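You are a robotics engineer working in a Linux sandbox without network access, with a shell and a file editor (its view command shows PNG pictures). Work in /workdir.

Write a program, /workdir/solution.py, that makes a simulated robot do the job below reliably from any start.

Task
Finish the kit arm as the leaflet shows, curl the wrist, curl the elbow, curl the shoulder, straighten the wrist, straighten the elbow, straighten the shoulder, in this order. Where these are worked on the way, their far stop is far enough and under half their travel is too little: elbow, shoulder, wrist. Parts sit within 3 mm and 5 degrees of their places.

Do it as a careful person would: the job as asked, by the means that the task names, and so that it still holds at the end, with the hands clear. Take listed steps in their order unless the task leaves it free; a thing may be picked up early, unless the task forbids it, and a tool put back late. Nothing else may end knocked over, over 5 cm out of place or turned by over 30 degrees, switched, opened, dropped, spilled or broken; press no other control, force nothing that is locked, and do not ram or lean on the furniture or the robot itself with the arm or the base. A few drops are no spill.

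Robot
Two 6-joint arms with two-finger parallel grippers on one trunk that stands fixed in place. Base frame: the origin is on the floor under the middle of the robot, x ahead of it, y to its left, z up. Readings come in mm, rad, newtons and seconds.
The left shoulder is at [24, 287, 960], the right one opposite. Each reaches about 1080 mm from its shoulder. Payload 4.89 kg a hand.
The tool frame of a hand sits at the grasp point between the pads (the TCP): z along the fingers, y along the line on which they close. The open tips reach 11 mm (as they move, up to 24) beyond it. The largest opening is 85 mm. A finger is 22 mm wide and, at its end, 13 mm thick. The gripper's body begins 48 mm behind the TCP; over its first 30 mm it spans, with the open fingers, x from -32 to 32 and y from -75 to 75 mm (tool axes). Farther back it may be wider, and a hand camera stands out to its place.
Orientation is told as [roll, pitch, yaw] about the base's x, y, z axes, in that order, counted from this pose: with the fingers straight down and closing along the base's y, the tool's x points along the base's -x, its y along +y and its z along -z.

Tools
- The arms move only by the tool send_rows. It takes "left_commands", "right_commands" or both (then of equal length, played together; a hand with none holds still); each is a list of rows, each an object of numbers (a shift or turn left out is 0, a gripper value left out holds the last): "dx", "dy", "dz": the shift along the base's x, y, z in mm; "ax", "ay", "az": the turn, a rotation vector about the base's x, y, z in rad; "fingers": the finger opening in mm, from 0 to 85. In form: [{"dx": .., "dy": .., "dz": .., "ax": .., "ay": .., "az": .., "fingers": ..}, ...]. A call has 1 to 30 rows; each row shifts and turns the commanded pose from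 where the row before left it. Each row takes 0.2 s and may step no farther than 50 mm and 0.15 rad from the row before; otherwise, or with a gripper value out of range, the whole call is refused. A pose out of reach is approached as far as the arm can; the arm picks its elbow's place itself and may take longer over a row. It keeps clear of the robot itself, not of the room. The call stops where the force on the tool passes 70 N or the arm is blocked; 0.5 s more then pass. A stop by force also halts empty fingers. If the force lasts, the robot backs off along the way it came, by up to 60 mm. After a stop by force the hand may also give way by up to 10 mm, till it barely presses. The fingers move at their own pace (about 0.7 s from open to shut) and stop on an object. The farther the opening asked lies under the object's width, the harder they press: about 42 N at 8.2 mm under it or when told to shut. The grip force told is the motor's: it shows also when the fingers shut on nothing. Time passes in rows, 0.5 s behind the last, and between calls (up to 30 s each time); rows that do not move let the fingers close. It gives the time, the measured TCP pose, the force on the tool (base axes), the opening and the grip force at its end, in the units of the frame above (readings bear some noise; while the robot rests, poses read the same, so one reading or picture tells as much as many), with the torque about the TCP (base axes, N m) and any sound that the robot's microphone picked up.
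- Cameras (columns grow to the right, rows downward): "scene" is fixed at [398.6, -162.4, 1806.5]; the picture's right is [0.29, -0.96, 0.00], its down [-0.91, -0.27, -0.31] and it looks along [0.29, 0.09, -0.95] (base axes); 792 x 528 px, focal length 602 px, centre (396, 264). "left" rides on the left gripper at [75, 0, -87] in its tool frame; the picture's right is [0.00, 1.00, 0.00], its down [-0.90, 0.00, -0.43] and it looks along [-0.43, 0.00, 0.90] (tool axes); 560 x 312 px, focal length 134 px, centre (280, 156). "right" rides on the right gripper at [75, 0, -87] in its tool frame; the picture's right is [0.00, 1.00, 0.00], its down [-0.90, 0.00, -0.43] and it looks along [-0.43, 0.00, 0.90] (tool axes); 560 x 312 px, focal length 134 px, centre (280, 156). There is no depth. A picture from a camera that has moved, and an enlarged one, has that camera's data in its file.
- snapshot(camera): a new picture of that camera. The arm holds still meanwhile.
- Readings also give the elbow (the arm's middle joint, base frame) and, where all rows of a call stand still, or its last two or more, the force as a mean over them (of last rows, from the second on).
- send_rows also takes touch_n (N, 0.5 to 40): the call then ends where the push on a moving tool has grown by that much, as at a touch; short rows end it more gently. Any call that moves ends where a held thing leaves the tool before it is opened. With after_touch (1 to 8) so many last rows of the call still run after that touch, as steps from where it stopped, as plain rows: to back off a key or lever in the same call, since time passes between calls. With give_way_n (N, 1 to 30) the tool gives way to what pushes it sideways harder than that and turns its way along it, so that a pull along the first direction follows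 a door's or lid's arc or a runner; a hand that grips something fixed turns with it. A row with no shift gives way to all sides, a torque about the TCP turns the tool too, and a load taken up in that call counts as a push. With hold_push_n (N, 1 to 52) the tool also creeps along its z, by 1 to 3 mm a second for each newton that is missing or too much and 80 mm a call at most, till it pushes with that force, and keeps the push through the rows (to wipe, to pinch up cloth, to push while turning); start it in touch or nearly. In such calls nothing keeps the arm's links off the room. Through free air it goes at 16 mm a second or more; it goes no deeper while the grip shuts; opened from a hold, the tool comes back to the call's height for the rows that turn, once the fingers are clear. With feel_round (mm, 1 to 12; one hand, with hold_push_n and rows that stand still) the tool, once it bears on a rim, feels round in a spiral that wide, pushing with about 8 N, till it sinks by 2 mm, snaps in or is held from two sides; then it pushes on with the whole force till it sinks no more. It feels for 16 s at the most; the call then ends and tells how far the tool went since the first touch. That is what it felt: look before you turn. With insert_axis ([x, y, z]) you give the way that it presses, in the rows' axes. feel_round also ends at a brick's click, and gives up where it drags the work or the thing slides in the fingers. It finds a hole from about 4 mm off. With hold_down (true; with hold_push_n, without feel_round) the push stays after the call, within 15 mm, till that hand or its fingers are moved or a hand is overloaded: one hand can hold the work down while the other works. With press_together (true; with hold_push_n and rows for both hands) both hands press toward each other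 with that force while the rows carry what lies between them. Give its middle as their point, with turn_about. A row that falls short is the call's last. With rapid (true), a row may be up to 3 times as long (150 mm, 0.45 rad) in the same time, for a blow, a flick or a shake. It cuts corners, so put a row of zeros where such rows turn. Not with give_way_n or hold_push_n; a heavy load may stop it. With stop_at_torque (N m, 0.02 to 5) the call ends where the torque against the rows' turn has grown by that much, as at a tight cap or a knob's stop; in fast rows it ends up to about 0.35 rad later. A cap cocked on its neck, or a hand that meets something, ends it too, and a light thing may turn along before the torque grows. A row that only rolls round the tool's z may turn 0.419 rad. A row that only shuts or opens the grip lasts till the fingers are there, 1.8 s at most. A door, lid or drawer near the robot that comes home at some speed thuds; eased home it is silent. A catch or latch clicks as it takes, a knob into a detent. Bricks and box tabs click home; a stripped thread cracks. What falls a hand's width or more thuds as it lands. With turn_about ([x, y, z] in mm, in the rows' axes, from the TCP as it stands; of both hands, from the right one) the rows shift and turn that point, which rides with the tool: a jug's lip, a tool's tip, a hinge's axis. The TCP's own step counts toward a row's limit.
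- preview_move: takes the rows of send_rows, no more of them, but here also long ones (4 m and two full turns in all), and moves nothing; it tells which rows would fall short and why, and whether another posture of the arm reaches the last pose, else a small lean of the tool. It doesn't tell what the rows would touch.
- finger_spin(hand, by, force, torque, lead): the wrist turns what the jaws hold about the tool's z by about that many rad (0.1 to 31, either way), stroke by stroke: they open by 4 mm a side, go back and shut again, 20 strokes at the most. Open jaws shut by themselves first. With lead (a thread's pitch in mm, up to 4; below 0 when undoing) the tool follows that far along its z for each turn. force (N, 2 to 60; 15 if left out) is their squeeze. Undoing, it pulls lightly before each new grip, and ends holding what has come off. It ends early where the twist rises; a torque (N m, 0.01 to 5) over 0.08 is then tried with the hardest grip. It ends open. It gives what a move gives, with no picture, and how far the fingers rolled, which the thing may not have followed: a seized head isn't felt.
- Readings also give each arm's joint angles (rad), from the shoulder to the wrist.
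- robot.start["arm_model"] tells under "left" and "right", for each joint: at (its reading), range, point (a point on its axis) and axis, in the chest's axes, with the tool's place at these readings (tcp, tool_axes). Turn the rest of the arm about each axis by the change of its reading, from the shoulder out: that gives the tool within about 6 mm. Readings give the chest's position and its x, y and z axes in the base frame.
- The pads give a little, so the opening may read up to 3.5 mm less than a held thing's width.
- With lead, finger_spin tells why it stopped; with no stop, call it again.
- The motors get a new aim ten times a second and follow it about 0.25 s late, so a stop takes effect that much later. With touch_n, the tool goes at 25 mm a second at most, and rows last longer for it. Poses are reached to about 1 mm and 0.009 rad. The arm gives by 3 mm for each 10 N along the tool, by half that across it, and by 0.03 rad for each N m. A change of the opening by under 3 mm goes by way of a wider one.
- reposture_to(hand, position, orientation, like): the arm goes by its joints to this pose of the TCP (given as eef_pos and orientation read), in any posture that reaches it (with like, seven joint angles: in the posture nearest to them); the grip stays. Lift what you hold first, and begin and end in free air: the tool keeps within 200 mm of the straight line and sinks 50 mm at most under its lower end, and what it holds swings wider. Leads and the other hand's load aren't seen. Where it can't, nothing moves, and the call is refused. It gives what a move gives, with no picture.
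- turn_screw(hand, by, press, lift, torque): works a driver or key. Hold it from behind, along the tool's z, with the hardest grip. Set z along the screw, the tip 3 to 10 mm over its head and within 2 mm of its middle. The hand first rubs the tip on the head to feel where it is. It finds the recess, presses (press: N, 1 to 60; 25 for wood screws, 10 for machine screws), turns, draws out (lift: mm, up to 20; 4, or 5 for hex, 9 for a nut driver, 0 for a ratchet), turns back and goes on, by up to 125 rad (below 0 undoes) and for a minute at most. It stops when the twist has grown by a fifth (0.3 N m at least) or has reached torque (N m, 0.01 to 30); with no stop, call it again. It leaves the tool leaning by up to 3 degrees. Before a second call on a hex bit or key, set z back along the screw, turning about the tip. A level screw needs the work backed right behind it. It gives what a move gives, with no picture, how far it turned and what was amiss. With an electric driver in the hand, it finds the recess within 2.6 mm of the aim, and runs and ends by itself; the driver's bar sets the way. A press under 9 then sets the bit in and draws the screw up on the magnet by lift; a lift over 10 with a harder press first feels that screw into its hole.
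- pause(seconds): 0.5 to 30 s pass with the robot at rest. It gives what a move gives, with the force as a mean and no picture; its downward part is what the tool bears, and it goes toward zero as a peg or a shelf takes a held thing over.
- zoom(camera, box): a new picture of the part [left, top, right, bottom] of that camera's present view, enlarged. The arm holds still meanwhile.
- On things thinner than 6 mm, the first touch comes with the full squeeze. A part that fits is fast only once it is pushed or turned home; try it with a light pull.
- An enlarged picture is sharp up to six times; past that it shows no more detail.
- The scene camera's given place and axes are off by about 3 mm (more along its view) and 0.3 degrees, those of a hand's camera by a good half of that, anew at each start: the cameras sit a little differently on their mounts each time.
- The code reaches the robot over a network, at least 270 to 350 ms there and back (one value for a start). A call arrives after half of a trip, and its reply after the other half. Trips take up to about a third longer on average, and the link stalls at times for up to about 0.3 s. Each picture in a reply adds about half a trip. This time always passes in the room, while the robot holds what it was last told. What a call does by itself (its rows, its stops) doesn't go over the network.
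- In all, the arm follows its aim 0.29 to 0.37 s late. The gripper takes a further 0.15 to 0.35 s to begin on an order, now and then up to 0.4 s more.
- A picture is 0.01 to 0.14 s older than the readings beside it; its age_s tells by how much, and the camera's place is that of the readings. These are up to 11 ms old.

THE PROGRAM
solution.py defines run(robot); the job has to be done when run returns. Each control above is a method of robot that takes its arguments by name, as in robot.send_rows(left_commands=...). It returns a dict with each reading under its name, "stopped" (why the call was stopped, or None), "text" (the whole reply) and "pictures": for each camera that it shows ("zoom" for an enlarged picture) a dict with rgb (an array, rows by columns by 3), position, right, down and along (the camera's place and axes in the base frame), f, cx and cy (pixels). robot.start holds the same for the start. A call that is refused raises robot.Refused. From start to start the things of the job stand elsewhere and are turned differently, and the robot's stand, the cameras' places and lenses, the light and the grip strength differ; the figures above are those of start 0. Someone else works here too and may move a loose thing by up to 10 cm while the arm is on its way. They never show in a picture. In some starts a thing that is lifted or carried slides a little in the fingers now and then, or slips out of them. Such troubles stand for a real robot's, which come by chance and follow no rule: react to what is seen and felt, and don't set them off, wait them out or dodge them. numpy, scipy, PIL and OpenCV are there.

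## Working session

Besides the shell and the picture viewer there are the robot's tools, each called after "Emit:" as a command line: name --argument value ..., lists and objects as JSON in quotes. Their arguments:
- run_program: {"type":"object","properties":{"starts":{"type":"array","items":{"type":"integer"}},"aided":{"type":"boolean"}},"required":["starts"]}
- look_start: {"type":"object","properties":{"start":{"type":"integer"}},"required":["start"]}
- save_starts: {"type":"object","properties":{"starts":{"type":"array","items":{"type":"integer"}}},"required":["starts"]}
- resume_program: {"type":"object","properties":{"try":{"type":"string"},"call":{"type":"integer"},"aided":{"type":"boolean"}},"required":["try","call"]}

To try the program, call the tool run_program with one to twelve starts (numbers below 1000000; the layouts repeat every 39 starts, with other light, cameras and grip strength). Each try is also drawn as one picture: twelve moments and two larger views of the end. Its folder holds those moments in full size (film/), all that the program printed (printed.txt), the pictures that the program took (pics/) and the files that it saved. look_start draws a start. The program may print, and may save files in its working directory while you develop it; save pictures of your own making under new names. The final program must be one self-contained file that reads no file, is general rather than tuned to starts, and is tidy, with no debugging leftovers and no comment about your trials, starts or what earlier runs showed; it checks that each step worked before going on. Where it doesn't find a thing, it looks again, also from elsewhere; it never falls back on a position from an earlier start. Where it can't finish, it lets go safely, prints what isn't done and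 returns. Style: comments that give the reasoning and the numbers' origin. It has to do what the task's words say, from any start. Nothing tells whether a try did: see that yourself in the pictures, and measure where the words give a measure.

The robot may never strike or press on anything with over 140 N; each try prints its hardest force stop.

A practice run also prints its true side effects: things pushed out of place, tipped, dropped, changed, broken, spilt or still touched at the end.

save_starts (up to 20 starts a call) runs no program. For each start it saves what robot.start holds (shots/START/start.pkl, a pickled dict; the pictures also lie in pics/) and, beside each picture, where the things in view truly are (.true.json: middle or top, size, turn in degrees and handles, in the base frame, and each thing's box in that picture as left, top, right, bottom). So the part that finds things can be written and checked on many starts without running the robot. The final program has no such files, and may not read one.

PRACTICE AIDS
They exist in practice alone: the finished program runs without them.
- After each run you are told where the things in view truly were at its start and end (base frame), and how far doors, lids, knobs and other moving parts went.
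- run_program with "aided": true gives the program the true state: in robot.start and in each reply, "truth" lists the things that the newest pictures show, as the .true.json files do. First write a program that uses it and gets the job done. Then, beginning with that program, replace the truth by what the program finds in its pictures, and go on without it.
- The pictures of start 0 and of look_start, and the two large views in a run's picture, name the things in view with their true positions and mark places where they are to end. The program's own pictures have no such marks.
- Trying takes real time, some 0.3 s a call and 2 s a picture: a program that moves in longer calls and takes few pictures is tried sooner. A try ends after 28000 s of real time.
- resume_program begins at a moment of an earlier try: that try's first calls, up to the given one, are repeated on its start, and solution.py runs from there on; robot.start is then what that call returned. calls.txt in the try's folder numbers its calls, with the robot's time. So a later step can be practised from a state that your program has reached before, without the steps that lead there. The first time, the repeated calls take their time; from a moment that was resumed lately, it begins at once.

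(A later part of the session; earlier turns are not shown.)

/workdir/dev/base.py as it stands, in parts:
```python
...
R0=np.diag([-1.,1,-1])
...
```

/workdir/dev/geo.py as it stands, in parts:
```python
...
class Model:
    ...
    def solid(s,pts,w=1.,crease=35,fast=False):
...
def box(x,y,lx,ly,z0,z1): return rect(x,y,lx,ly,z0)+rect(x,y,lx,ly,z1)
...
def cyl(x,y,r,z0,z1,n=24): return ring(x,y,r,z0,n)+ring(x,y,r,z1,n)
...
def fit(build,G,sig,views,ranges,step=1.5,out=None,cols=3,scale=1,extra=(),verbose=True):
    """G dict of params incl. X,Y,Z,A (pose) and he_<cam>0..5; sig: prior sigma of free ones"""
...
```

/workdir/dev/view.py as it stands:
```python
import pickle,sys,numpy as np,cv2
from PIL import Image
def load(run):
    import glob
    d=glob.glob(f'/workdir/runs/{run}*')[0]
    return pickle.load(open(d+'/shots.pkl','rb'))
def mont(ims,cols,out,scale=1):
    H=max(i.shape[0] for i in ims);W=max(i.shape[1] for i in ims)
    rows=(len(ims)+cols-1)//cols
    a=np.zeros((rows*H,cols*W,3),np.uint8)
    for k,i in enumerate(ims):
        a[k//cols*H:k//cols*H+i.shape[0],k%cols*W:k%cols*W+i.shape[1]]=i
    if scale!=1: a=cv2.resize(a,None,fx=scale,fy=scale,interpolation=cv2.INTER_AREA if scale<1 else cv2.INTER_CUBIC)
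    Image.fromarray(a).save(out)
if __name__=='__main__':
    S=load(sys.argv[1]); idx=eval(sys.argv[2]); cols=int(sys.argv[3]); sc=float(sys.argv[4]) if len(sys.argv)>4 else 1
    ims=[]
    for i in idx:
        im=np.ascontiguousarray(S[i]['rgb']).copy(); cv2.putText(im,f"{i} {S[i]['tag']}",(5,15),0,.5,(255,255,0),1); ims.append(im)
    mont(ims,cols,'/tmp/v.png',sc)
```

View /tmp/v.png

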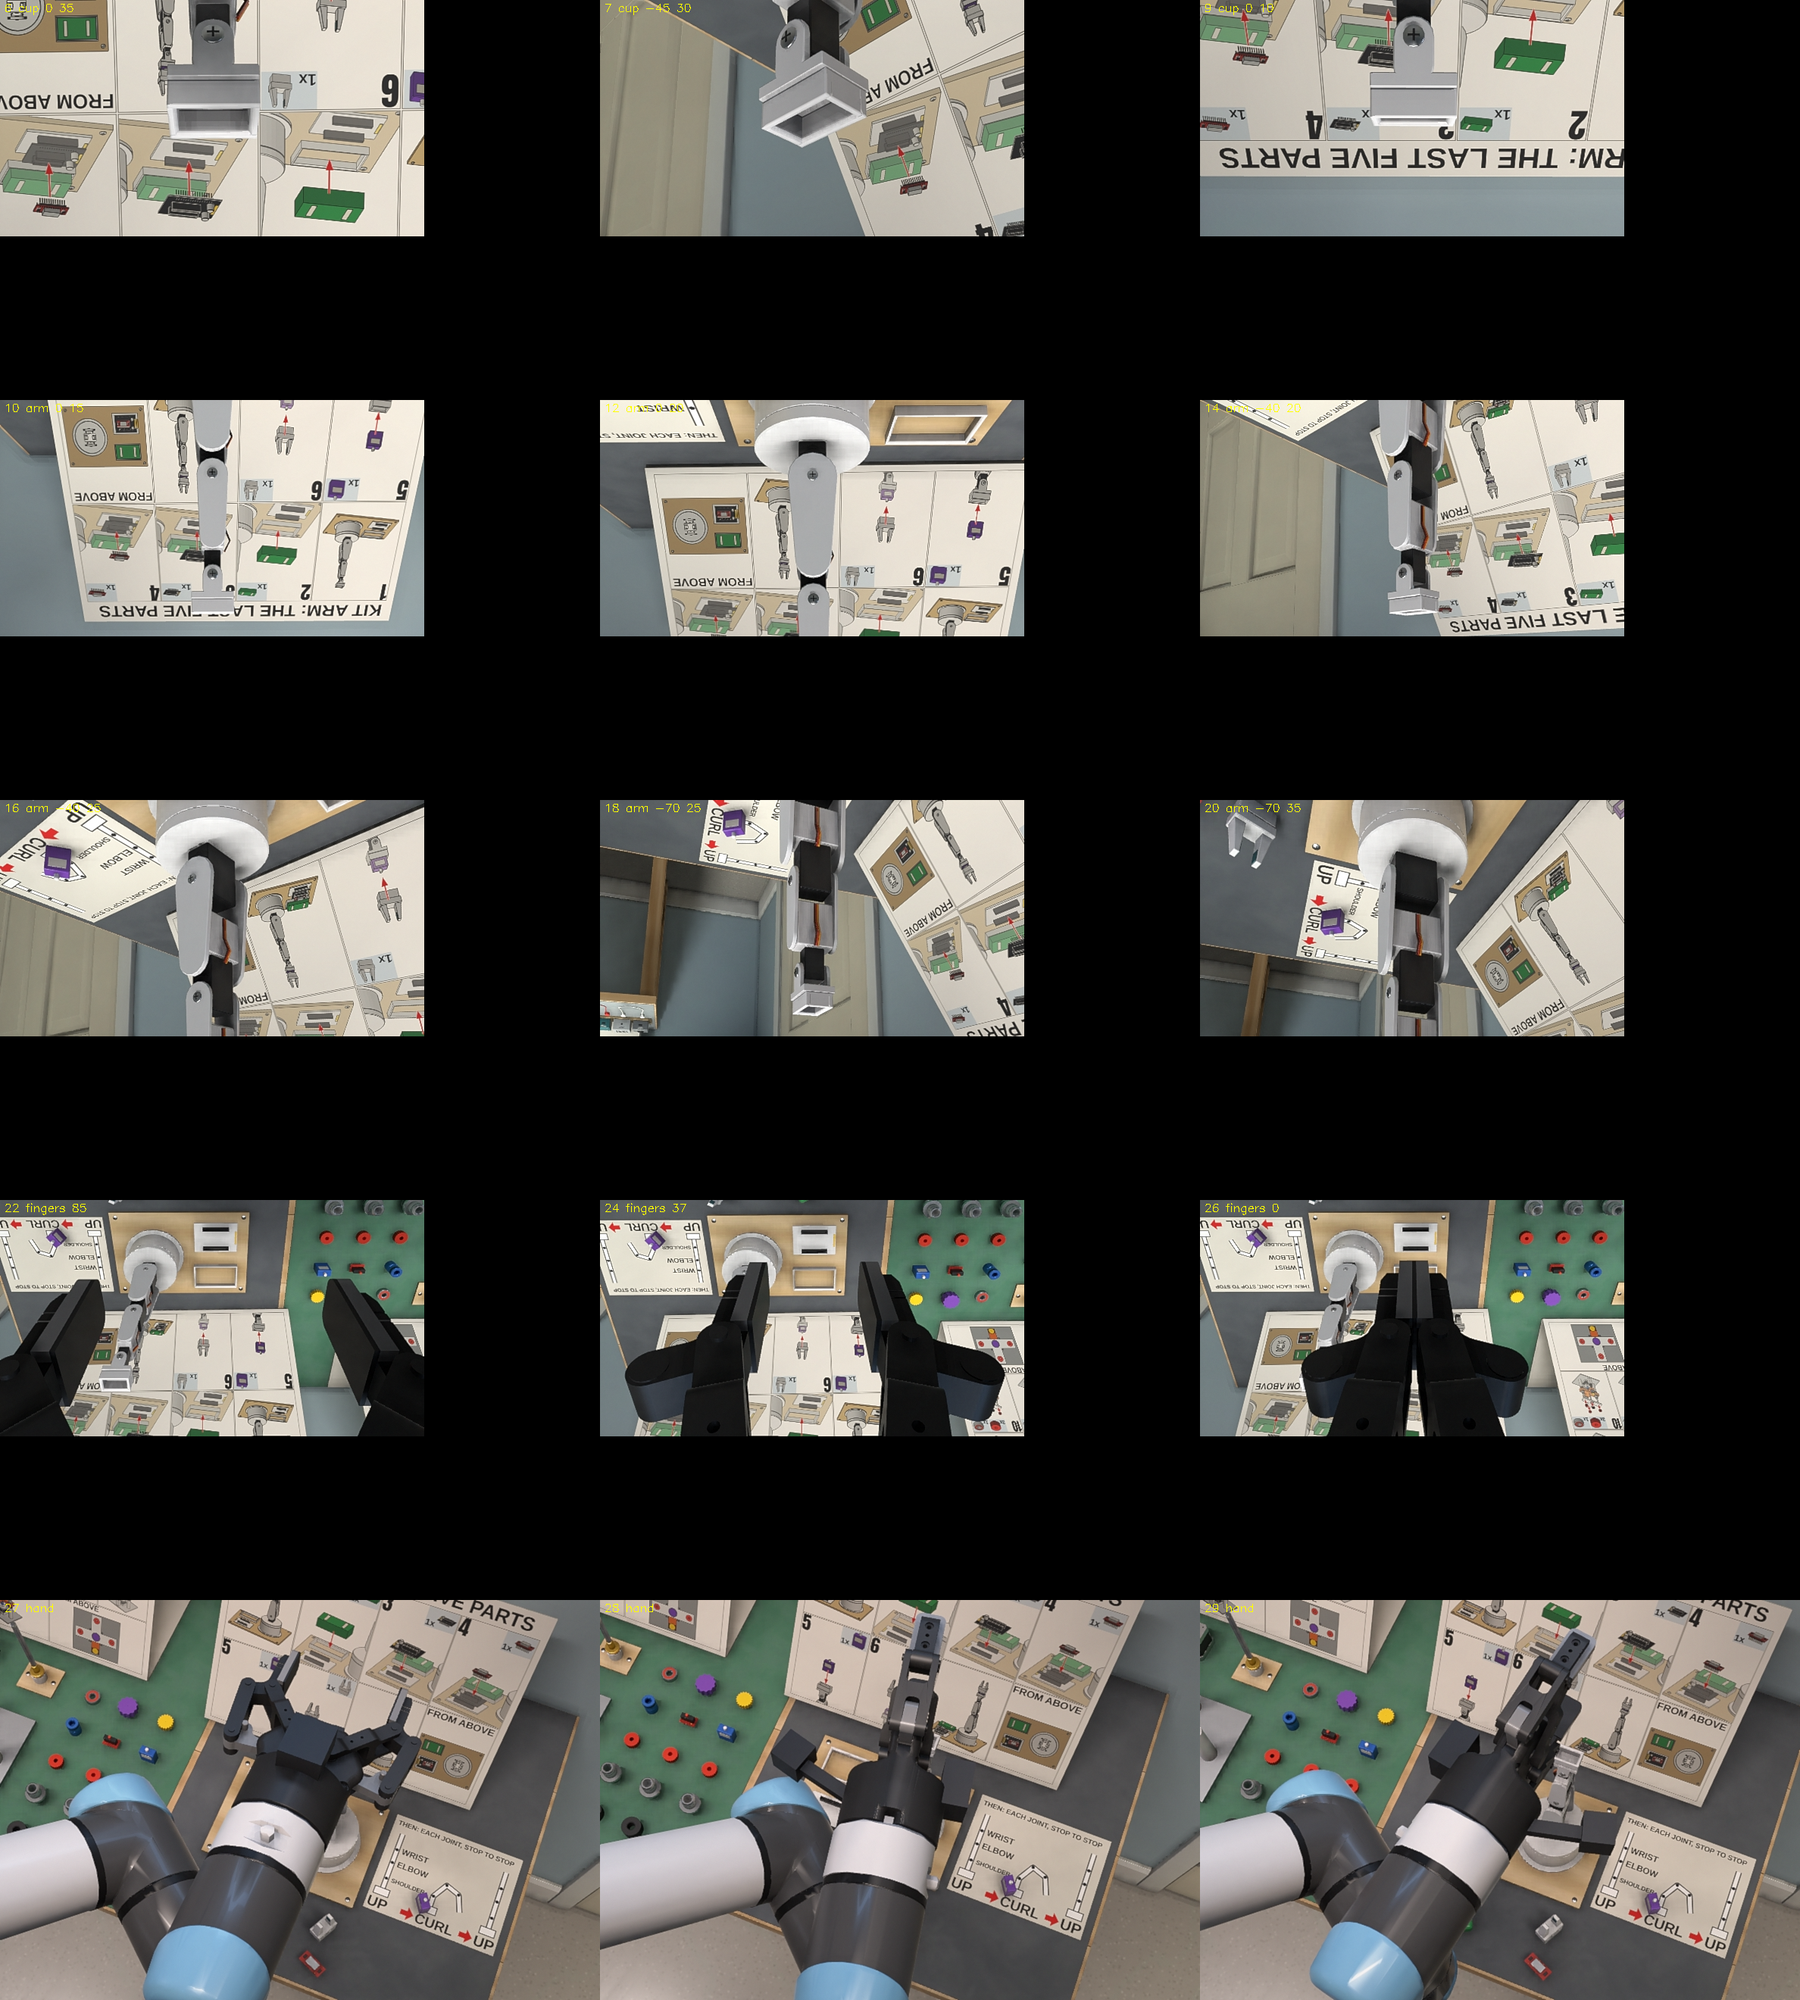

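```bash
cd /workdir/dev; cat > g4.py <<'E'
from geo import *
def disc(x0,x1,z,r,n=20): return [(x,r*np.cos(a),z+r*np.sin(a)) for x in (x0,x1) for a in np.arange(n)*2*np.pi/n]
def arm(g):
    m=Model()
    for s in (-1,1):
        m.solid(disc(s*g['sx0'],s*g['sx1'],g['sz0'],g['sr0'])+disc(s*g['sx0'],s*g['sx1'],g['sz1'],g['sr1']))
        m.solid(disc(s*g['ex0'],s*g['ex1'],g['ez0'],g['er0'])+disc(s*g['ex0'],s*g['ex1'],g['ez1'],g['er1']))
        m.solid(disc(s*g['wx0'],s*g['wx1'],g['wz0'],g['wr0'])+[(s*x,y*g['wr0'],g['z0']) for x in (g['wx0'],g['wx1']) for y in (-1,1)])
    m.solid(box(0,0,g['alx'],g['aly'],g['z2'],g['az1']))
    m.solid(box(0,0,2*g['sx0'],g['sby'],g['sb0'],g['sb1']))
    m.solid(box(0,0,g['clx'],g['cly'],g['sb1'],g['cz1']))
    m.solid(box(0,0,2*g['ex0'],g['eby'],g['eb0'],g['eb1']))
    m.solid(box(0,0,g['dlx'],g['dly'],g['eb1'],g['dz1']))
    m.solid(box(0,0,g['blx'],g['bly'],g['z0'],g['z1']))
    for s in (-1,1):
        m.solid(box(s*(g['lx']-g['w'])/2,0,g['w'],g['ly'],g['z1'],g['h']))
        m.solid(box(0,s*(g['ly']-g['w'])/2,g['lx']-2*g['w'],g['w'],g['z1'],g['h']))
    m.solid(cyl(0,0,g['r2'],10,g['z2'],48))
    return m
S=load('006'); K=pickle.load(open('/tmp/kitG2.pkl','rb')); he={f'left{k}':K[f'left{k}'] for k in range(6)}
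G=dict(X=657.6,Y=-.2,Z=742.5,A=0,blx=22.3,bly=29.7,z0=252.6,z1=257.4,lx=19,ly=30,w=3,h=267,sx0=19,sx1=22,sz0=85,sr0=16,sz1=144,sr1=12,ex0=13,ex1=16,ez0=170,er0=11,ez1=214,er1=9,wx0=8,wx1=11,wz0=240,wr0=6.7,alx=36,aly=20,az1=97,z2=55,r2=43,sby=22,sb0=111,sb1=141,clx=24,cly=16,cz1=180,eby=16,eb0=191,eb1=223,dlx=14,dly=12,dz1=246,**he)
views=[S[i] for i in (0,1,2,3,4,5,6,7,8,9,10,12,14,16,18,20)]
G=fit(arm,G,dict(X=2,Y=2,Z=2,A=1),views,[2,1.5,1],step=1.2)
G=fit(arm,G,{k:2 for k in G if k[:4]!='left'},views,[3,2,2,1.5,1,1,.7,.5,.5],step=1.2,out='/tmp/v.png',cols=4,scale=1)
print(K)
E
python3 g4.py
```

```text
X=657.29(0.01) Y=-0.25(0.01) Z=742.18(0.02) A=0.17(0.06)
median res px 0.775796371342317 n 11657
X=657.27(0.01) Y=-0.30(0.01) Z=742.02(0.48) A=0.20(0.04) blx=22.09(0.05) bly=29.91(0.06) z0=252.63(0.48) z1=257.60(0.48) lx=19.24(0.04) ly=30.00(0.04) w=3.07(0.02) h=267.07(0.48) sx0=18.49(0.03) sx1=22.18(0.03) sz0=85.64(0.49) sr0=16.97(0.06) sz1=144.30(0.49) sr1=11.98(0.05) ex0=13.90(0.02) ex1=13.94(0.02) ez0=170.34(0.49) er0=11.11(0.05) ez1=214.12(0.49) er1=9.00(0.05) wx0=8.42(0.06) wx1=10.89(0.04) wz0=240.53(0.49) wr0=6.95(0.03) alx=32.94(0.15) aly=18.73(0.18) az1=94.92(0.49) z2=55.54(0.48) r2=43.08(0.03) sby=25.18(0.10) sb0=112.17(0.49) sb1=141.10(0.48) clx=23.39(0.11) cly=17.31(0.11) cz1=178.98(0.49) eby=15.94(0.06) eb0=189.18(0.48) eb1=222.86(0.48) dlx=14.12(0.08) dly=11.50(0.07) dz1=246.54(0.49)
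median res px 0.46001395546826707 n 12934
{'X': np.float64(657.587431266404), 'Y': np.float64(-0.28115740012325713), 'Z': np.float64(743.1677822222778), 'A': np.float64(0.08614606800275341), 'px': np.float64(-0.1347317258954376), 'py': np.float64(45.183085028800306), 'plx': np.float64(159.78584079305924), 'ply': np.float64(229.67027041205662), 'pz': np.float64(5.710440245602453), 'bx': np.float64(-35.020700826780065), 'by': np.float64(105.14887347017212), 'blx': np.float64(53.60725222835439), 'bly': np.float64(71.73750974444116), 'bz': np.float64(8.652332904880165), 'yy': np.float64(139.02122716240598), 'ylx': np.float64(24.080561796864437), 'yly': np.float64(4.090864633839103), 'yz': np.float64(0.059608213687080275), 'sx': np.float64(-34.95649301633456), 'sd': np.float64(18.022463729581442), 'sy': np.float64(105.03550320890756), 'slx': np.float64(4.480010124550032), 'sly': np.float64(43.60407454177958), 'sz': np.float64(17.119982127992255), 'tx': np.float64(39.953913862109985), 'ty': np.float64(105.07087636795329), 'tlx': np.float64(44.251894642491415), 'tly': np.float64(75.17737799621581), 'tw': np.float64(3.0047017638657185), 'tz': np.float64(14.386214503034148), 'cx': 0, 'cy': 0, 'r1': np.float64(50.0209010443567), 'z1': np.float64(9.265429202244636), 'r2': np.float64(42.86290832827675), 'z2': np.float64(54.61842976886104), 'left0': np.float64(-0.6768332790121759), 'left1': np.float64(-0.7833251643827471), 'left2': np.float64(-5.096721596508739), 'left3': np.float64(1.5565948121449797), 'left4': np.float64(0.8443333009451714), 'left5': np.float64(0.5740314900809036), 'B': np.float64(-0.1474609097309676), 'C': np.float64(-0.08512877831308807)}
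```

View /tmp/v.png

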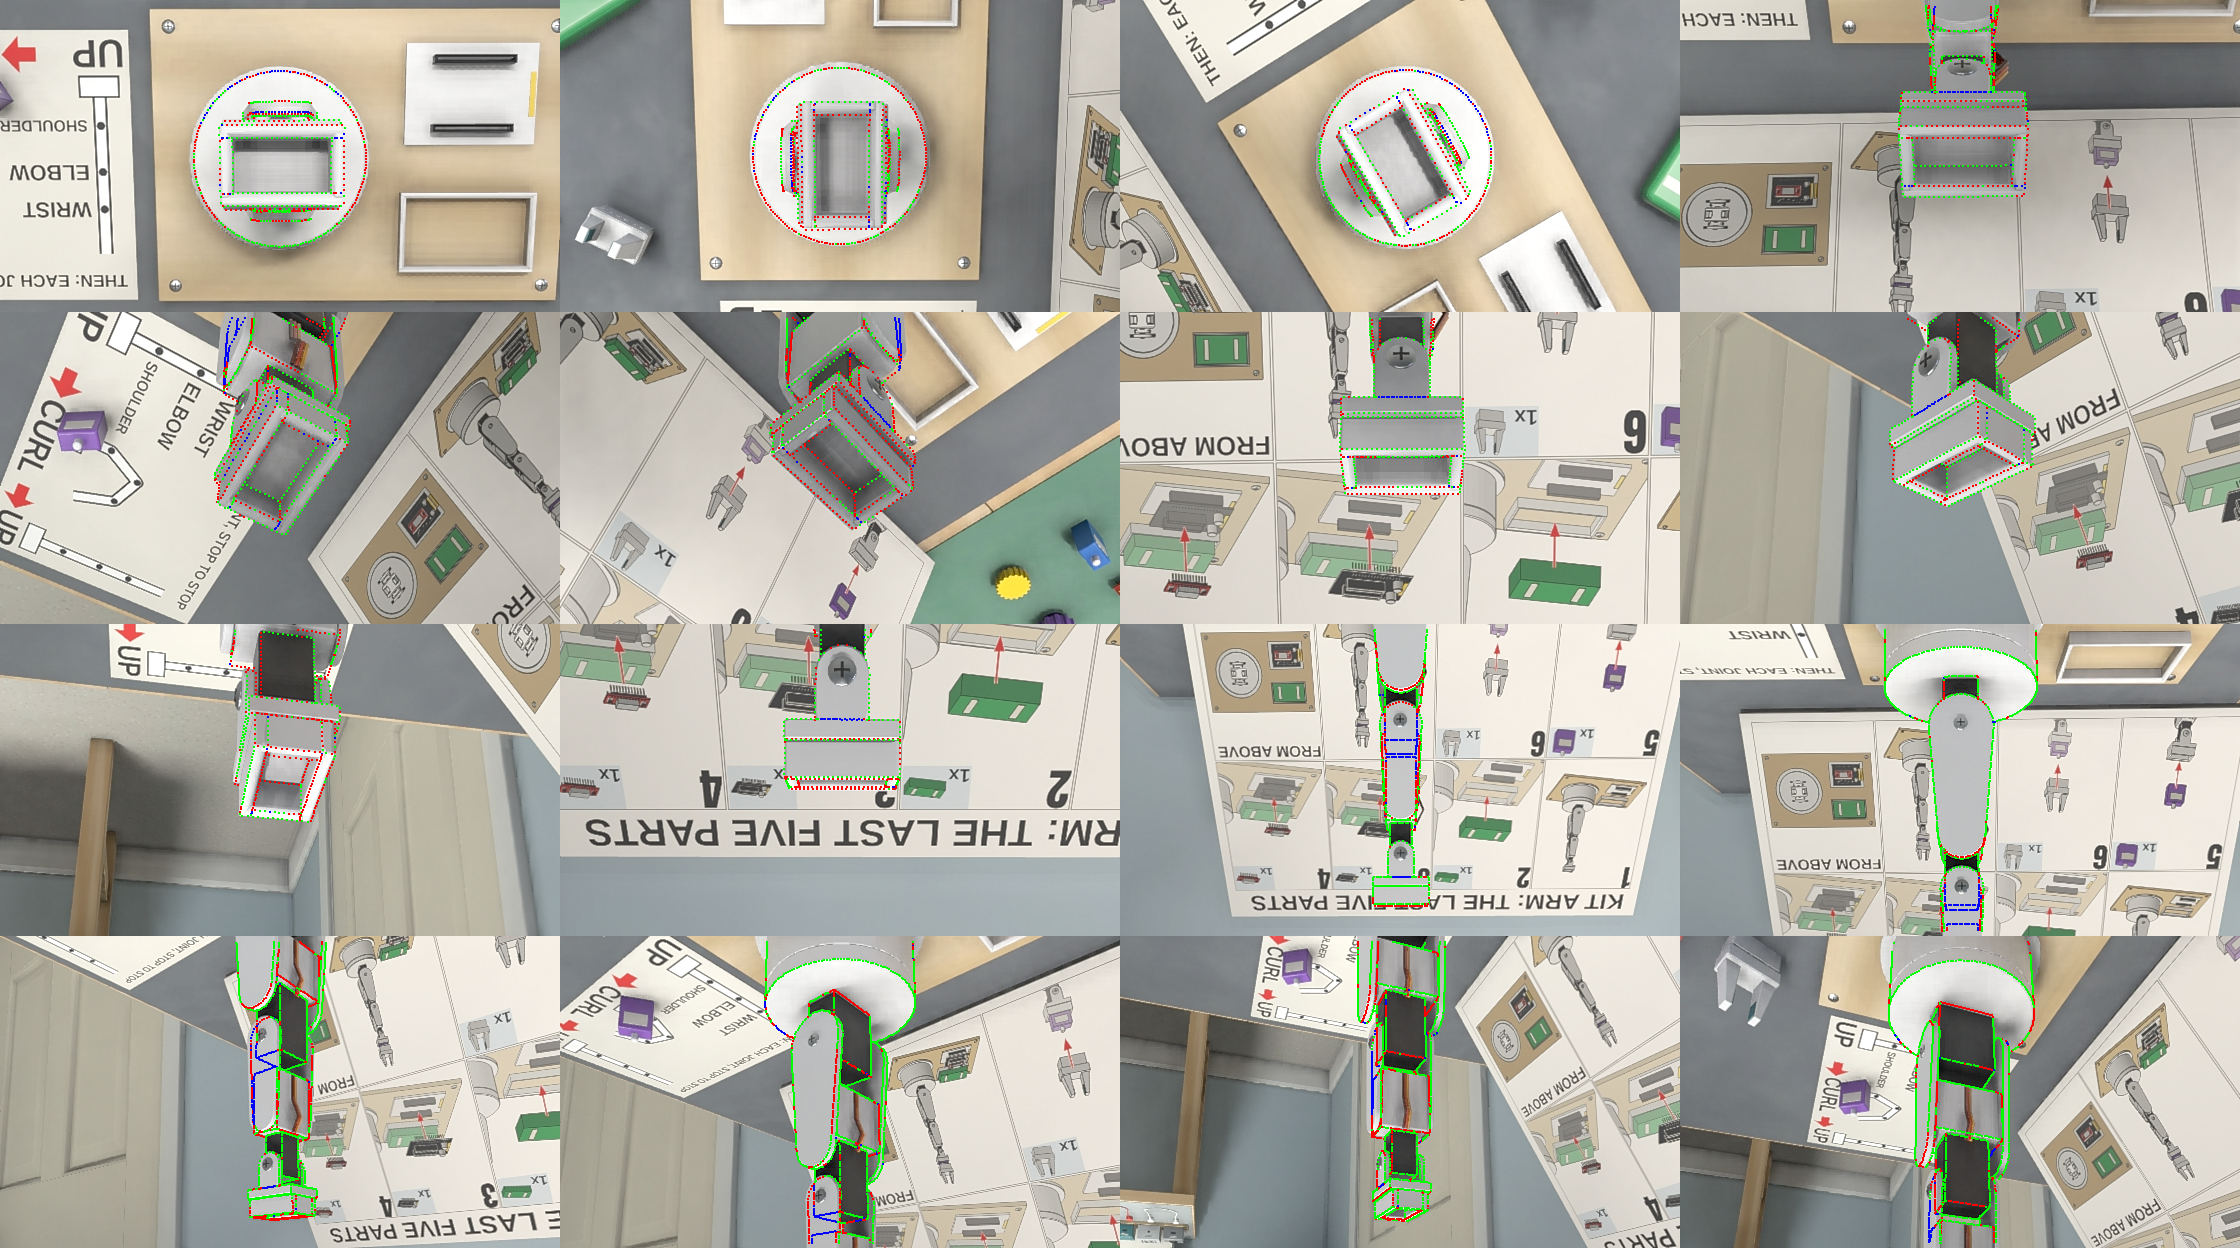

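```bash
cd /workdir/dev; python3 - <<'E'
from base import *
for s in list(range(20))+list(range(39,49)):
    d=pickle.load(open(f'/workdir/shots/{s}/start.pkl','rb'))
    o=[]
    for h in ('left','right'):
        p=d['pictures'][h]; R=Rot.from_euler('xyz',d[h+'_orientation']).as_matrix()@R0
        o+=[np.round(R.T@(np.array(p['position'])-d[h+'_eef_pos']),1),np.round(R.T@p['along'],3),np.round(R.T@p['right'],3),round(p['f'],1),p['rgb'].shape[:2]]
    print(s,*o[:5],'|',*o[5:9],d['pictures']['scene']['rgb'].shape[:2])
p=d['pictures']['left']; print({k:v for k,v in p.items() if k!='rgb'})
print({k:v for k,v in d.items() if k not in('pictures','arm_model')})
E
```

```text
0 [ 75.7  -0.4 -87.5] [-0.431 -0.001  0.903] [0.001 1.    0.002] 133.7 (312, 560) | [ 73.9  -1.  -87.4] [-0.43  -0.001  0.903] [0.    1.    0.001] 133.7 (528, 792)
1 [ 75.9  -0.1 -87.7] [-0.429 -0.001  0.903] [-0.002  1.     0.   ] 133.7 (312, 560) | [ 74.4  -1.3 -87.2] [-0.429 -0.001  0.903] [-0.002  1.     0.   ] 133.7 (528, 792)
2 [ 75.5   0.  -87.7] [-0.43   0.001  0.903] [ 0.001  1.    -0.   ] 133.7 (312, 560) | [ 74.4  -1.2 -87.5] [-0.43   0.002  0.903] [ 0.001  1.    -0.001] 133.7 (528, 792)
3 [ 74.9  -0.7 -87.7] [-0.43  -0.001  0.903] [0.    1.    0.001] 133.7 (312, 560) | [ 73.8   0.9 -88. ] [-0.43  -0.     0.903] [-0.  1.  0.] 133.7 (528, 792)
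4 [ 75.5  -0.8 -87.7] [-0.431 -0.001  0.902] [-0.     1.     0.001] 133.7 (312, 560) | [ 73.4  -0.5 -87.7] [-0.431 -0.001  0.902] [-0.     1.     0.001] 133.7 (528, 792)
5 [ 74.3   0.3 -87.6] [-0.429 -0.001  0.903] [-0.001  1.     0.   ] 133.7 (312, 560) | [ 75.9   1.9 -87.7] [-0.429 -0.001  0.903] [-0.001  1.     0.   ] 133.7 (528, 792)
6 [ 74.4   0.5 -87.6] [-0.429  0.001  0.903] [ 0.     1.    -0.001] 133.7 (312, 560) | [ 76.3   1.  -87.6] [-0.428 -0.     0.904] [-0.  1. -0.] 133.7 (528, 792)
7 [ 74.3  -0.4 -88. ] [-0.43  -0.001  0.903] [-0.001  1.     0.   ] 133.7 (312, 560) | [ 74.8   1.6 -87.7] [-0.43  -0.     0.903] [-0.001  1.     0.   ] 133.7 (528, 792)
8 [ 74.8  -0.6 -87.6] [-0.43   0.     0.903] [ 0.001  1.    -0.   ] 133.7 (312, 560) | [ 74.2   1.4 -87.5] [-0.43   0.001  0.903] [ 0.001  1.    -0.001] 133.7 (528, 792)
9 [ 75.9   0.2 -87.4] [-0.431  0.     0.902] [ 0.  1. -0.] 133.7 (312, 560) | [ 75.5  -1.2 -87.5] [-0.431  0.001  0.902] [ 0.     1.    -0.001] 133.7 (528, 792)
10 [ 75.1  -0.9 -87.7] [-0.429 -0.001  0.903] [0.001 1.    0.002] 133.7 (312, 560) | [ 73.6   0.5 -87.6] [-0.429 -0.     0.903] [0.001 1.    0.001] 133.7 (528, 792)
11 [ 74.2   0.  -87.7] [-0.43  -0.001  0.903] [-0.     1.     0.001] 133.7 (312, 560) | [ 75.    1.4 -87.7] [-0.43  -0.001  0.903] [-0.     1.     0.001] 133.7 (528, 792)
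12 [ 75.6   0.1 -87.9] [-0.431 -0.     0.902] [-0.001  1.    -0.   ] 133.7 (312, 560) | [ 74.1  -1.4 -87.3] [-0.431  0.     0.902] [-0.  1. -0.] 133.7 (528, 792)
13 [ 74.7   0.7 -87.8] [-0.43   0.     0.903] [-0.001  1.    -0.   ] 133.7 (312, 560) | [ 76.7   0.2 -87.4] [-0.43  -0.     0.903] [-0.001  1.    -0.   ] 133.7 (528, 792)
14 [ 75.9  -0.1 -87.4] [-0.428 -0.001  0.904] [-0.  1.  0.] 133.7 (312, 560) | [ 75.3  -1.3 -87.2] [-0.429 -0.001  0.903] [-0.     1.     0.001] 133.7 (528, 792)
15 [ 74.6  -0.3 -87.6] [-0.43  -0.     0.903] [-0.  1.  0.] 133.7 (312, 560) | [ 74.2   1.5 -87.7] [-0.43  -0.     0.903] [-0.  1.  0.] 133.7 (528, 792)
16 [ 75.7  -0.6 -87.7] [-0.43  -0.001  0.903] [0.    1.    0.001] 133.7 (312, 560) | [ 73.8  -1.5 -87.5] [-0.43  -0.001  0.903] [-0.     1.     0.001] 133.7 (528, 792)
17 [ 74.4   0.1 -87.8] [-0.429  0.     0.904] [0.003 1.    0.001] 133.7 (312, 560) | [ 76.4   1.4 -87.6] [-0.428  0.     0.904] [0.003 1.    0.001] 133.7 (528, 792)
18 [ 74.6  -0.6 -87.8] [-0.431 -0.     0.902] [-0.  1.  0.] 133.7 (312, 560) | [ 73.2   0.9 -87.7] [-0.43   0.     0.903] [-0.001  1.    -0.   ] 133.7 (528, 792)
19 [ 74.3   0.6 -87.8] [-0.43  -0.001  0.903] [0.    1.    0.001] 133.7 (312, 560) | [ 76.3   1.4 -87.8] [-0.43   0.     0.903] [-0.  1. -0.] 133.7 (528, 792)
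39 [ 75.1  -0.6 -87.8] [-0.43  -0.002  0.903] [-0.002  1.     0.001] 133.7 (312, 560) | [ 73.5   0.  -87.3] [-0.43  -0.001  0.903] [0.    1.    0.001] 133.7 (528, 792)
40 [ 75.2  -0.4 -87.5] [-0.43  -0.001  0.903] [-0.001  1.     0.   ] 133.7 (312, 560) | [ 73.6  -0.3 -87.4] [-0.43  -0.001  0.903] [-0.001  1.     0.   ] 133.7 (528, 792)
41 [ 75.1  -0.7 -87.7] [-0.431  0.     0.902] [-0.001  1.    -0.001] 133.7 (312, 560) | [ 72.7   0.  -87.6] [-0.43   0.     0.903] [-0.001  1.    -0.001] 133.7 (528, 792)
42 [ 74.7  -1.  -87.5] [-0.43  -0.001  0.903] [0.    1.    0.001] 133.7 (312, 560) | [ 73.6   1.1 -87.5] [-0.43  -0.001  0.903] [0.    1.    0.001] 133.7 (528, 792)
43 [ 74.3  -0.1 -87.7] [-0.431  0.     0.902] [ 0.  1. -0.] 133.7 (312, 560) | [ 74.7   2.2 -87.8] [-0.431  0.     0.902] [ 0.  1. -0.] 133.7 (528, 792)
44 [ 74.9   0.6 -87.9] [-0.431 -0.     0.902] [-0.001  1.    -0.   ] 133.7 (312, 560) | [ 76.2   1.  -87.4] [-0.431  0.     0.902] [-0.001  1.    -0.   ] 133.7 (528, 792)
45 [ 75.4  -0.5 -87.8] [-0.431  0.001  0.902] [ 0.     1.    -0.001] 133.7 (312, 560) | [ 73.3   0.3 -87.6] [-0.431  0.001  0.902] [ 0.     1.    -0.001] 133.7 (528, 792)
46 [ 75.5  -0.6 -87.8] [-0.43  -0.     0.903] [-0.  1.  0.] 133.7 (312, 560) | [ 73.1  -0.2 -87.6] [-0.43  -0.     0.903] [-0.001  1.    -0.   ] 133.7 (528, 792)
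47 [ 74.7   0.7 -87.8] [-0.43   0.001  0.903] [ 0.     1.    -0.001] 133.7 (312, 560) | [ 77.1   0.4 -87.5] [-0.43  -0.     0.903] [-0.  1.  0.] 133.7 (528, 792)
48 [ 75.5  -0.5 -87.8] [-0.43  -0.001  0.903] [-0.001  1.     0.001] 133.7 (312, 560) | [ 74.1  -0.5 -87.4] [-0.43  -0.001  0.903] [-0.001  1.     0.001] 133.7 (528, 792)
{'position': array([ 376.9,  142.7, 1278.7]), 'right': array([ 7.e-04,  1.e+00, -9.e-04]), 'down': array([ 9.028e-01, -2.000e-04,  4.299e-01]), 'along': array([ 0.4299, -0.0011, -0.9028]), 'f': 133.7, 'cx': 280.0, 'cy': 156.0, 'age_s': 0.04}
{'stopped': None, 'text': 't: 0.0\nleft_eef_pos: [452.4, 143.2, 1190.9]\nleft_orientation: [0.0, 0.0, 0.0]\nleft_wrist_force: [0.3, 0.3, 0.4]\nleft_ft_torque: [0.01, -0.01, -0.03]\nleft_finger_gap: 85.2\nleft_grip_force: 0.1\nleft_joint angles: [0.332, -0.066, 0.0, 1.511, 1.445, 1.571, 0.332]\nleft_elbow: [29.2, 422.5, 1381.1]\nright_eef_pos: [511.7, -229.2, 1170.5]\nright_orientation: [0.0, 0.0, 0.0]\nright_wrist_force: [-0.6, -0.2, -0.2]\nright_ft_torque: [0.03, -0.01, -0.02]\nright_finger_gap: 85.0\nright_grip_force: 0.0\nright_joint angles: [0.122, -0.045, 0.0, 1.545, 1.499, 1.571, 0.122]\nright_elbow: [40.5, -416.0, 1385.9]\nchest position: [0.1, -0.0, 960.1]\nchest axes: [[1.0, 0.0, 0.0], [0.0, 1.0, 0.0], [0.0, 0.0, 1.0]]', 't': 0.0, 'left_eef_pos': [452.4, 143.2, 1190.9], 'left_orientation': [0.0, 0.0, 0.0], 'left_wrist_force': [0.3, 0.3, 0.4], 'left_ft_torque': [0.01, -0.01, -0.03], 'left_finger_gap': 85.2, 'left_grip_force': 0.1, 'left_joint angles': [0.332, -0.066, 0.0, 1.511, 1.445, 1.571, 0.332], 'left_elbow': [29.2, 422.5, 1381.1], 'right_eef_pos': [511.7, -229.2, 1170.5], 'right_orientation': [0.0, 0.0, 0.0], 'right_wrist_force': [-0.6, -0.2, -0.2], 'right_ft_torque': [0.03, -0.01, -0.02], 'right_finger_gap':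 85.0, 'right_grip_force': 0.0, 'right_joint angles': [0.122, -0.045, 0.0, 1.545, 1.499, 1.571, 0.122], 'right_elbow': [40.5, -416.0, 1385.9], 'chest position': [0.1, -0.0, 960.1], 'chest axes': [[1.0, 0.0, 0.0], [0.0, 1.0, 0.0], [0.0, 0.0, 1.0]]}
```

```bash
cd /workdir/dev; python3 - <<'E'
from base import *
from view import *
for run in ('004','005','006'):
  for p in load(run)[::3]:
    if p['cam']=='scene': continue
    t,R=p['tool']; m=R.T@(p['position']-t)
    print(run,p['cam'],np.round(t),np.round(m,2),np.round(R@(m-[75,0,-87.6]),2),np.round(R.T@p['along'],4),np.round(R.T@p['right'],4))
E
```

```text
004 left [628. 110. 933.] [ 75.9  -0.3 -87.6] [-0.9 -0.3 -0. ] [-4.307e-01 -1.000e-04  9.025e-01] [-5.e-04  1.e+00 -2.e-04]
004 left [628. 110. 933.] [ 75.9  -0.3 -87.6] [-0.9 -0.3 -0. ] [-4.308e-01 -1.000e-04  9.025e-01] [-5.e-04  1.e+00 -2.e-04]
004 left [629. 129. 872.] [ 75.8  -0.4 -87.6] [-0.8 -0.4  0. ] [-0.4309  0.      0.9024] [-3.e-04  1.e+00  0.e+00]
004 left [657. 149. 893.] [ 75.07  -0.65 -87.75] [-0.65  0.07  0.15] [-4.302e-01  2.000e-04  9.028e-01] [ 3.e-04  1.e+00 -1.e-04]
004 left [638. 150. 892.] [ 75.41  -0.86 -87.85] [-0.9  -0.32  0.25] [-4.307e-01  6.000e-04  9.024e-01] [ 0.e+00  1.e+00 -7.e-04]
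004 left [638. 150. 892.] [ 75.41  -0.86 -87.95] [-0.9  -0.32  0.35] [-4.307e-01  7.000e-04  9.024e-01] [ 0.e+00  1.e+00 -7.e-04]
004 left [617. 130. 892.] [ 75.91   0.29 -87.65] [-0.85 -0.44  0.05] [-4.320e-01  1.000e-04  9.018e-01] [-5.e-04  1.e+00 -4.e-04]
004 left [538.  95. 871.] [ 75.71  -0.32 -88.19] [-0.91 -0.32  0.16] [-0.43   -0.0011  0.9028] [-2.0e-04  1.0e+00  1.1e-03]
004 left [658. 200. 852.] [ 74.6   -0.94 -87.48] [-0.95 -0.41  0.09] [-4.306e-01  6.000e-04  9.025e-01] [-7.e-04  1.e+00 -1.e-03]
004 left [658. 200. 852.] [ 74.55  -0.94 -87.56] [-0.95 -0.41  0.19] [-4.306e-01  6.000e-04  9.025e-01] [-7.0e-04  1.0e+00 -1.1e-03]
005 left [570.  82. 819.] [ 75.87  -0.13 -87.54] [-0.86 -0.12  0.15] [-4.308e-01  7.000e-04  9.025e-01] [ 8.e-04  1.e+00 -3.e-04]
005 left [528.  84. 837.] [ 75.54   0.25 -87.99] [-0.62  0.25  0.23] [-0.4302 -0.0012  0.9026] [-7.0e-04  1.0e+00  1.1e-03]
005 left [440.  84. 855.] [ 75.11  -0.33 -88.22] [-0.53 -0.33  0.35] [-4.309e-01  1.000e-04  9.024e-01] [-4.e-04  1.e+00 -2.e-04]
005 left [561. 195. 817.] [ 7.568e+01 -1.000e-02 -8.758e+01] [-0.66 -0.01  0.14] [-0.4305  0.      0.9025] [-1.e-04  1.e+00 -0.e+00]
005 left [521. 194. 834.] [ 75.62  -0.39 -88.  ] [-0.71 -0.39  0.21] [-4.309e-01  8.000e-04  9.024e-01] [ 2.e-04  1.e+00 -9.e-04]
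005 left [433. 193. 856.] [ 75.35  -0.1  -88.29] [-0.74 -0.1   0.22] [-0.4306 -0.0014  0.9025] [-7.0e-04  1.0e+00  1.2e-03]
005 right [484.   6. 816.] [ 76.42  -0.86 -87.25] [ 0.86 -1.46 -0.01] [-0.4311 -0.      0.9023] [-1.e-03  1.e+00 -4.e-04]
005 right [484. -45. 835.] [ 75.55  -1.63 -88.11] [ 1.06 -1.42  0.27] [-4.297e-01  1.000e-04  9.030e-01] [ 3.e-04  1.e+00 -0.e+00]
005 right [ 423. -107.  860.] [ 74.86  -1.55 -87.74] [ 1.1 -1.1  0.2] [-0.4311 -0.0013  0.9022] [-0.      1.      0.0015]
005 right [536.  11. 838.] [ 76.42  -0.68 -87.24] [ 0.68 -1.47 -0.01] [-0.4308 -0.0011  0.9025] [-1.e-03  1.e+00  8.e-04]
005 right [535. -40. 855.] [ 75.51  -1.69 -87.87] [ 1.17 -1.34  0.06] [-4.299e-01  1.000e-04  9.030e-01] [ 1.000e-04  9.999e-01 -0.000e+00]
005 right [ 475. -105.  878.] [ 75.12  -1.31 -87.8 ] [ 0.77 -1.09  0.05] [-4.305e-01 -7.000e-04  9.026e-01] [3.e-04 1.e+00 9.e-04]
005 right [ 616. -104.  827.] [ 76.43  -0.7  -87.24] [ 0.7  -1.47 -0.01] [-4.304e-01 -2.000e-04  9.027e-01] [-1.1e-03  1.0e+00 -3.0e-04]
005 right [ 622. -155.  845.] [ 75.58  -1.69 -88.  ] [ 1.12 -1.44  0.16] [-0.4304 -0.0011  0.9027] [-1.e-03  1.e+00  7.e-04]
005 right [ 557. -217.  870.] [ 74.96  -1.97 -87.85] [ 1.29 -1.49  0.2 ] [-4.310e-01 -5.000e-04  9.023e-01] [-2.000e-04  9.999e-01  4.000e-04]
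006 left [ 710.   -0. 1099.] [ 76.05  -0.37 -87.38] [-1.07 -0.38  0.04] [-4.311e-01  6.000e-04  9.024e-01] [-5.e-04  1.e+00 -9.e-04]
006 left [ 659.   -0. 1112.] [ 75.53  -0.5  -87.87] [-0.58 -0.5   0.1 ] [-0.4305  0.      0.9026] [-0.e+00  1.e+00 -1.e-04]
006 left [ 608.    0. 1110.] [ 75.29  -0.11 -88.04] [-0.5  -0.12  0.14] [-4.310e-01 -7.000e-04  9.024e-01] [-3.e-04  1.e+00  6.e-04]
006 left [5.530e+02 1.000e+00 1.081e+03] [ 74.94  -0.09 -88.  ] [-0.34 -0.09  0.21] [-0.431  -0.0011  0.9024] [-7.e-04  1.e+00  9.e-04]
006 left [492.  -2. 968.] [ 75.17  -0.13 -88.12] [-0.53 -0.13  0.15] [-0.4308 -0.0011  0.9024] [-5.e-04  1.e+00  1.e-03]
006 left [ 529.  110. 1059.] [ 74.95  -0.51 -87.62] [-0.32 -0.4   0.05] [-0.4302 -0.0022  0.9026] [-0.0014  1.      0.0018]
006 left [ 606.  148. 1072.] [ 74.59  -0.78 -87.58] [-0.64 -0.53  0.31] [-4.292e-01  4.000e-04  9.032e-01] [-9.e-04  1.e+00 -9.e-04]
006 left [ 614.  124. 1012.] [ 74.76  -0.93 -87.47] [-0.78 -0.57  0.07] [-4.302e-01 -6.000e-04  9.027e-01] [-1.3e-03  1.0e+00  1.0e-04]
006 left [ 450.  100. 1150.] [ 7.569e+01  4.000e-02 -8.732e+01] [-0.69  0.04 -0.27] [-4.313e-01 -6.000e-04  9.023e-01] [-7.e-04  1.e+00  4.e-04]
```

```bash
cd /workdir/dev; cat > g5.py <<'E'
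from g1 import *
from g3 import battery, board, receiver, claw, servo
K=pickle.load(open('/tmp/kitG2.pkl','rb'))
a=25.5*D
def conv(S):
    o=[]
    for p in S:
        if p['cam']=='scene': continue
        q=dict(p); t,R=p['tool']; q.update(position=t+R@[75,0,-87.6],right=R@[0,1,0],down=R@[-np.cos(a),0,-np.sin(a)],along=R@[-np.sin(a),0,np.cos(a)]); o.append(q)
    return o
S=load('004'); S6=load('006'); S5=load('005')
for nm,f in (('pic',lambda x:x),('read',conv)):
    print(nm)
    views=f([p for p in S if p['f']>200]+S6[:3])
    G=fit(kit,K,{**{f'left{k}':3 for k in range(6)},'X':3,'Y':3,'A':1,'Z':2,'B':1,'C':1},views,[2,1.5,1,1,.7,.5,.5])
    hr={f'right{k}':0 for k in range(6)}; hs={k:3 for k in hr}; P=dict(X=2,Y=2,Z=2,A=2)
    G=fit(receiver,dict(X=483,Y=-47,Z=742.5,A=65,lx=36,ly=16,z0=8.5,z1=10.1,clx=17.8,cly=10,cz=15,kx=14,klx=4,kly=6,kz=11.1,**hr),{**P,**hs},f(S5[17:26]),[3,2,2,1.5,1,1,.7,.5,.5],step=.8)
E
python3 g5.py
```

```text
pic
left0=-0.68(0.03) left1=-0.78(0.04) left2=-5.10(0.03) left3=1.56(0.12) left4=0.84(0.11) left5=0.59(0.17) X=657.59(0.02) Y=-0.28(0.01) A=0.09(0.01) Z=743.17(0.03) B=-0.15(0.01) C=-0.08(0.01)
median res px 0.2752541582348764 n 28082
X=483.81(0.02) Y=-48.32(0.02) Z=742.25(0.04) A=65.35(0.11) right0=-0.94(0.08) right1=-0.39(0.09) right2=0.27(0.13) right3=0.40(0.50) right4=0.83(0.46) right5=1.36(1.70)
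median res px 0.4641500935450622 n 2824
read
left0=-0.70(0.04) left1=-0.93(0.05) left2=-5.04(0.03) left3=1.62(0.12) left4=0.51(0.14) left5=0.41(0.17) X=658.22(0.02) Y=-0.01(0.01) A=0.11(0.01) Z=742.99(0.03) B=-0.14(0.01) C=-0.01(0.01)
median res px 0.2934611823798207 n 28145
X=482.94(0.02) Y=-47.05(0.02) Z=741.78(0.04) A=65.35(0.11) right0=-0.17(0.08) right1=-1.31(0.09) right2=0.23(0.13) right3=-3.53(0.49) right4=-3.47(0.47) right5=-1.54(1.70)
median res px 0.40065827769414347 n 2823
```

```bash
cd /workdir/dev; cat > g6.py <<'E'
from g1 import *
import g3
K=pickle.load(open('/tmp/kitG2.pkl','rb'))
a=25.5*D
def conv(S):
    o=[]
    for p in S:
        if p['cam']=='scene': continue
        q=dict(p); t,R=p['tool']; q.update(position=t+R@[75,0,-87.6],right=R@[0,1,0],down=R@[-np.cos(a),0,-np.sin(a)],along=R@[-np.sin(a),0,np.cos(a)]); o.append(q)
    return o
S=conv(load('004')); S6=conv(load('006')); S5=conv(load('005'))
views=[p for p in S if p['f']>200]+S6[:3]
G=fit(kit,K,{**{f'left{k}':3 for k in range(6)},'X':3,'Y':3,'A':1,'Z':2},views,[2,1.5,1,1,.7])
G.update(X=658,Y=0,A=0,B=0,C=0); dz=G['Z']-742; G['Z']=742
for k in ('pz','bz','sz','tz','z1','z2'): G[k]+=dz
G=fit(kit,G,{k:2 for k in G if k not in 'X Y Z A B C'.split()},views,[1,1,.7,.5,.5,.4,.4])
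he={f'left{k}':G[f'left{k}'] for k in range(6)}
P=dict(X=2,Y=2,A=2)
def go(f,G,views,name,hes={}):
    G=fit(f,G,{**P,**hes},views,[3,2,2,1.5,1,1],step=.8,verbose=False)
    print(name)
    return fit(f,G,{**{k:1 for k in G if k[:4] not in('left','righ','Z')},**hes},views,[1,1,.7,.5,.5,.4,.4,.3],step=.8,out=f'/tmp/{name}.png')
go(g3.battery,dict(X=517,Y=83,Z=742,A=-150,lx=68,ly=37,h=19,c=4,e=1.2,sx=20,slx=6,sly=27,sz=19.1,**he),S5[:9],'battery')
go(g3.board,dict(X=508,Y=194,Z=742,A=120,lx=60,ly=46,z0=8.5,z1=10.1,yx=-27.8,ylx=3.4,yly=24,yz=.4,sx=6,sd=6.3,slx=32,sly=4.5,sz=18.6,cx=-20,cy=11,cr=4,cz=18.2,**he),S5[9:17],'board')
hr={f'right{k}':0 for k in range(6)}; hs={k:3 for k in hr}
G=go(g3.receiver,dict(X=483,Y=-47,Z=742,A=65,lx=36,ly=16,z0=8.5,z1=10,clx=18,cly=10,cz=15,kx=14,klx=4,kly=6,kz=11,**hr),S5[17:26],'receiver',hs)
hr={k:G[k] for k in hr}; hs={k:.3 for k in hr}
go(g3.servo,dict(X=619,Y=-159,Z=742.5,A=32,lx=23,ly=12,h=26,r=2.5,rz=32,mx=8,m0=13,m1=22,**hr),S5[35:44],'servo',hs)
go(g3.claw,dict(X=534,Y=-43,Z=742,A=-27,blx=30,bly=19,z0=14,lx=34,ly=19,z1=22,fx=11.5,flx=9,fly=12,tx=9,tlx=4,tly=8,h=52,px=6.7,ply=7,p0=39,p1=51,**hr),S5[26:35],'claw',hs)
go(g3.cup,dict(X=658,Y=0,Z=742,A=0,blx=22,bly=30,z0=253,z1=258,lx=19,ly=30,w=3,h=267.5,**he),S6[:10],'cup')
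E
python3 g6.py
```

```text
left0=-0.74(0.04) left1=-0.99(0.04) left2=-5.12(0.03) left3=1.40(0.11) left4=0.67(0.14) left5=0.29(0.17) X=658.24(0.02) Y=-0.01(0.01) A=0.12(0.01) Z=743.04(0.03)
median res px 0.2998355465150595 n 28156
px=-0.08(0.01) py=45.07(0.02) plx=159.57(0.04) ply=229.84(0.05) pz=6.61(0.03) bx=-35.02(0.01) by=105.15(0.01) blx=53.52(0.03) bly=71.62(0.03) bz=9.72(0.04) yy=138.96(0.02) ylx=23.99(0.12) yly=4.05(0.04) yz=0.02(0.06) sx=-34.95(0.01) sd=17.97(0.01) sy=105.09(0.02) slx=4.51(0.02) sly=43.47(0.05) sz=18.13(0.04) tx=39.88(0.02) ty=105.05(0.02) tlx=44.10(0.04) tly=75.18(0.04) tw=2.92(0.02) tz=15.16(0.04) cx=0.15(0.02) cy=0.07(0.03) r1=49.94(0.02) z1=10.20(0.04) r2=42.78(0.02) z2=55.43(0.05) left0=-0.70(0.04) left1=-0.55(0.04) left2=-4.99(0.06) left3=2.64(0.11) left4=0.42(0.13) left5=1.94(0.11)
median res px 0.29827094498567897 n 27948
battery
X=516.65(0.01) Y=82.99(0.01) A=-150.47(0.03) lx=67.62(0.05) ly=36.96(0.04) h=19.18(0.04) c=4.52(0.07) e=1.41(0.02) sx=20.02(0.01) slx=6.12(0.02) sly=27.16(0.05) sz=19.44(0.02)
median res px 0.43107128673711703 n 3849
board
X=507.96(0.01) Y=194.04(0.02) A=119.64(0.03) lx=59.71(0.03) ly=45.82(0.03) z0=9.79(0.04) z1=10.10(0.02) yx=-27.92(0.03) ylx=3.32(0.04) yly=24.15(0.11) yz=0.53(0.06) sx=5.85(0.03) sd=6.32(0.01) slx=31.77(0.05) sly=4.58(0.02) sz=18.78(0.02) cx=-20.23(0.03) cy=11.05(0.02) cr=3.90(0.02) cz=17.97(0.05)
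median res px 0.45581782533827 n 5785
receiver
X=482.97(0.01) Y=-47.14(0.02) A=65.32(0.11) lx=36.41(0.13) ly=16.21(0.06) z0=8.34(0.04) z1=9.90(0.04) clx=17.69(0.07) cly=9.94(0.04) cz=15.02(0.05) kx=14.28(0.05) klx=4.07(0.05) kly=6.07(0.05) kz=10.89(0.05) right0=-0.25(0.08) right1=-0.69(0.14) right2=-1.81(0.59) right3=-2.81(0.48) right4=-3.59(0.44) right5=-0.73(1.66)
median res px 0.3793722884464667 n 2830
servo
X=619.11(0.01) Y=-158.79(0.02) A=31.95(0.07) lx=23.12(0.05) ly=12.31(0.03) h=26.06(0.04) r=2.52(0.02) rz=31.94(0.07) mx=8.16(0.04) m0=13.69(0.06) m1=22.93(0.06) right0=-0.18(0.05) right1=-0.58(0.07) right2=-1.09(0.27) right3=-2.06(0.26) right4=-2.78(0.23) right5=-0.60(0.29)
median res px 0.4536438059327901 n 2331
claw
X=534.14(0.01) Y=-42.93(0.01) A=-27.20(0.05) blx=29.85(0.08) bly=19.07(0.05) z0=14.23(0.04) lx=34.17(0.06) ly=19.11(0.04) z1=23.63(0.04) fx=11.67(0.03) flx=8.86(0.05) fly=11.81(0.06) tx=9.16(0.02) tlx=4.31(0.03) tly=8.27(0.05) h=52.26(0.05) px=6.90(0.02) ply=7.04(0.06) p0=40.29(0.09) p1=51.36(0.07) right0=-0.63(0.04) right1=-0.55(0.06) right2=-0.92(0.24) right3=-1.65(0.23) right4=-1.03(0.20) right5=-0.28(0.28)
median res px 0.5734174072938822 n 4563
cup
X=657.92(0.01) Y=-0.06(0.01) A=0.00(0.05) blx=22.48(0.04) bly=29.61(0.05) z0=252.51(0.04) z1=257.45(0.02) lx=19.15(0.03) ly=29.80(0.03) w=3.00(0.02) h=266.84(0.02)
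median res px 0.6074948303495336 n 4373
```

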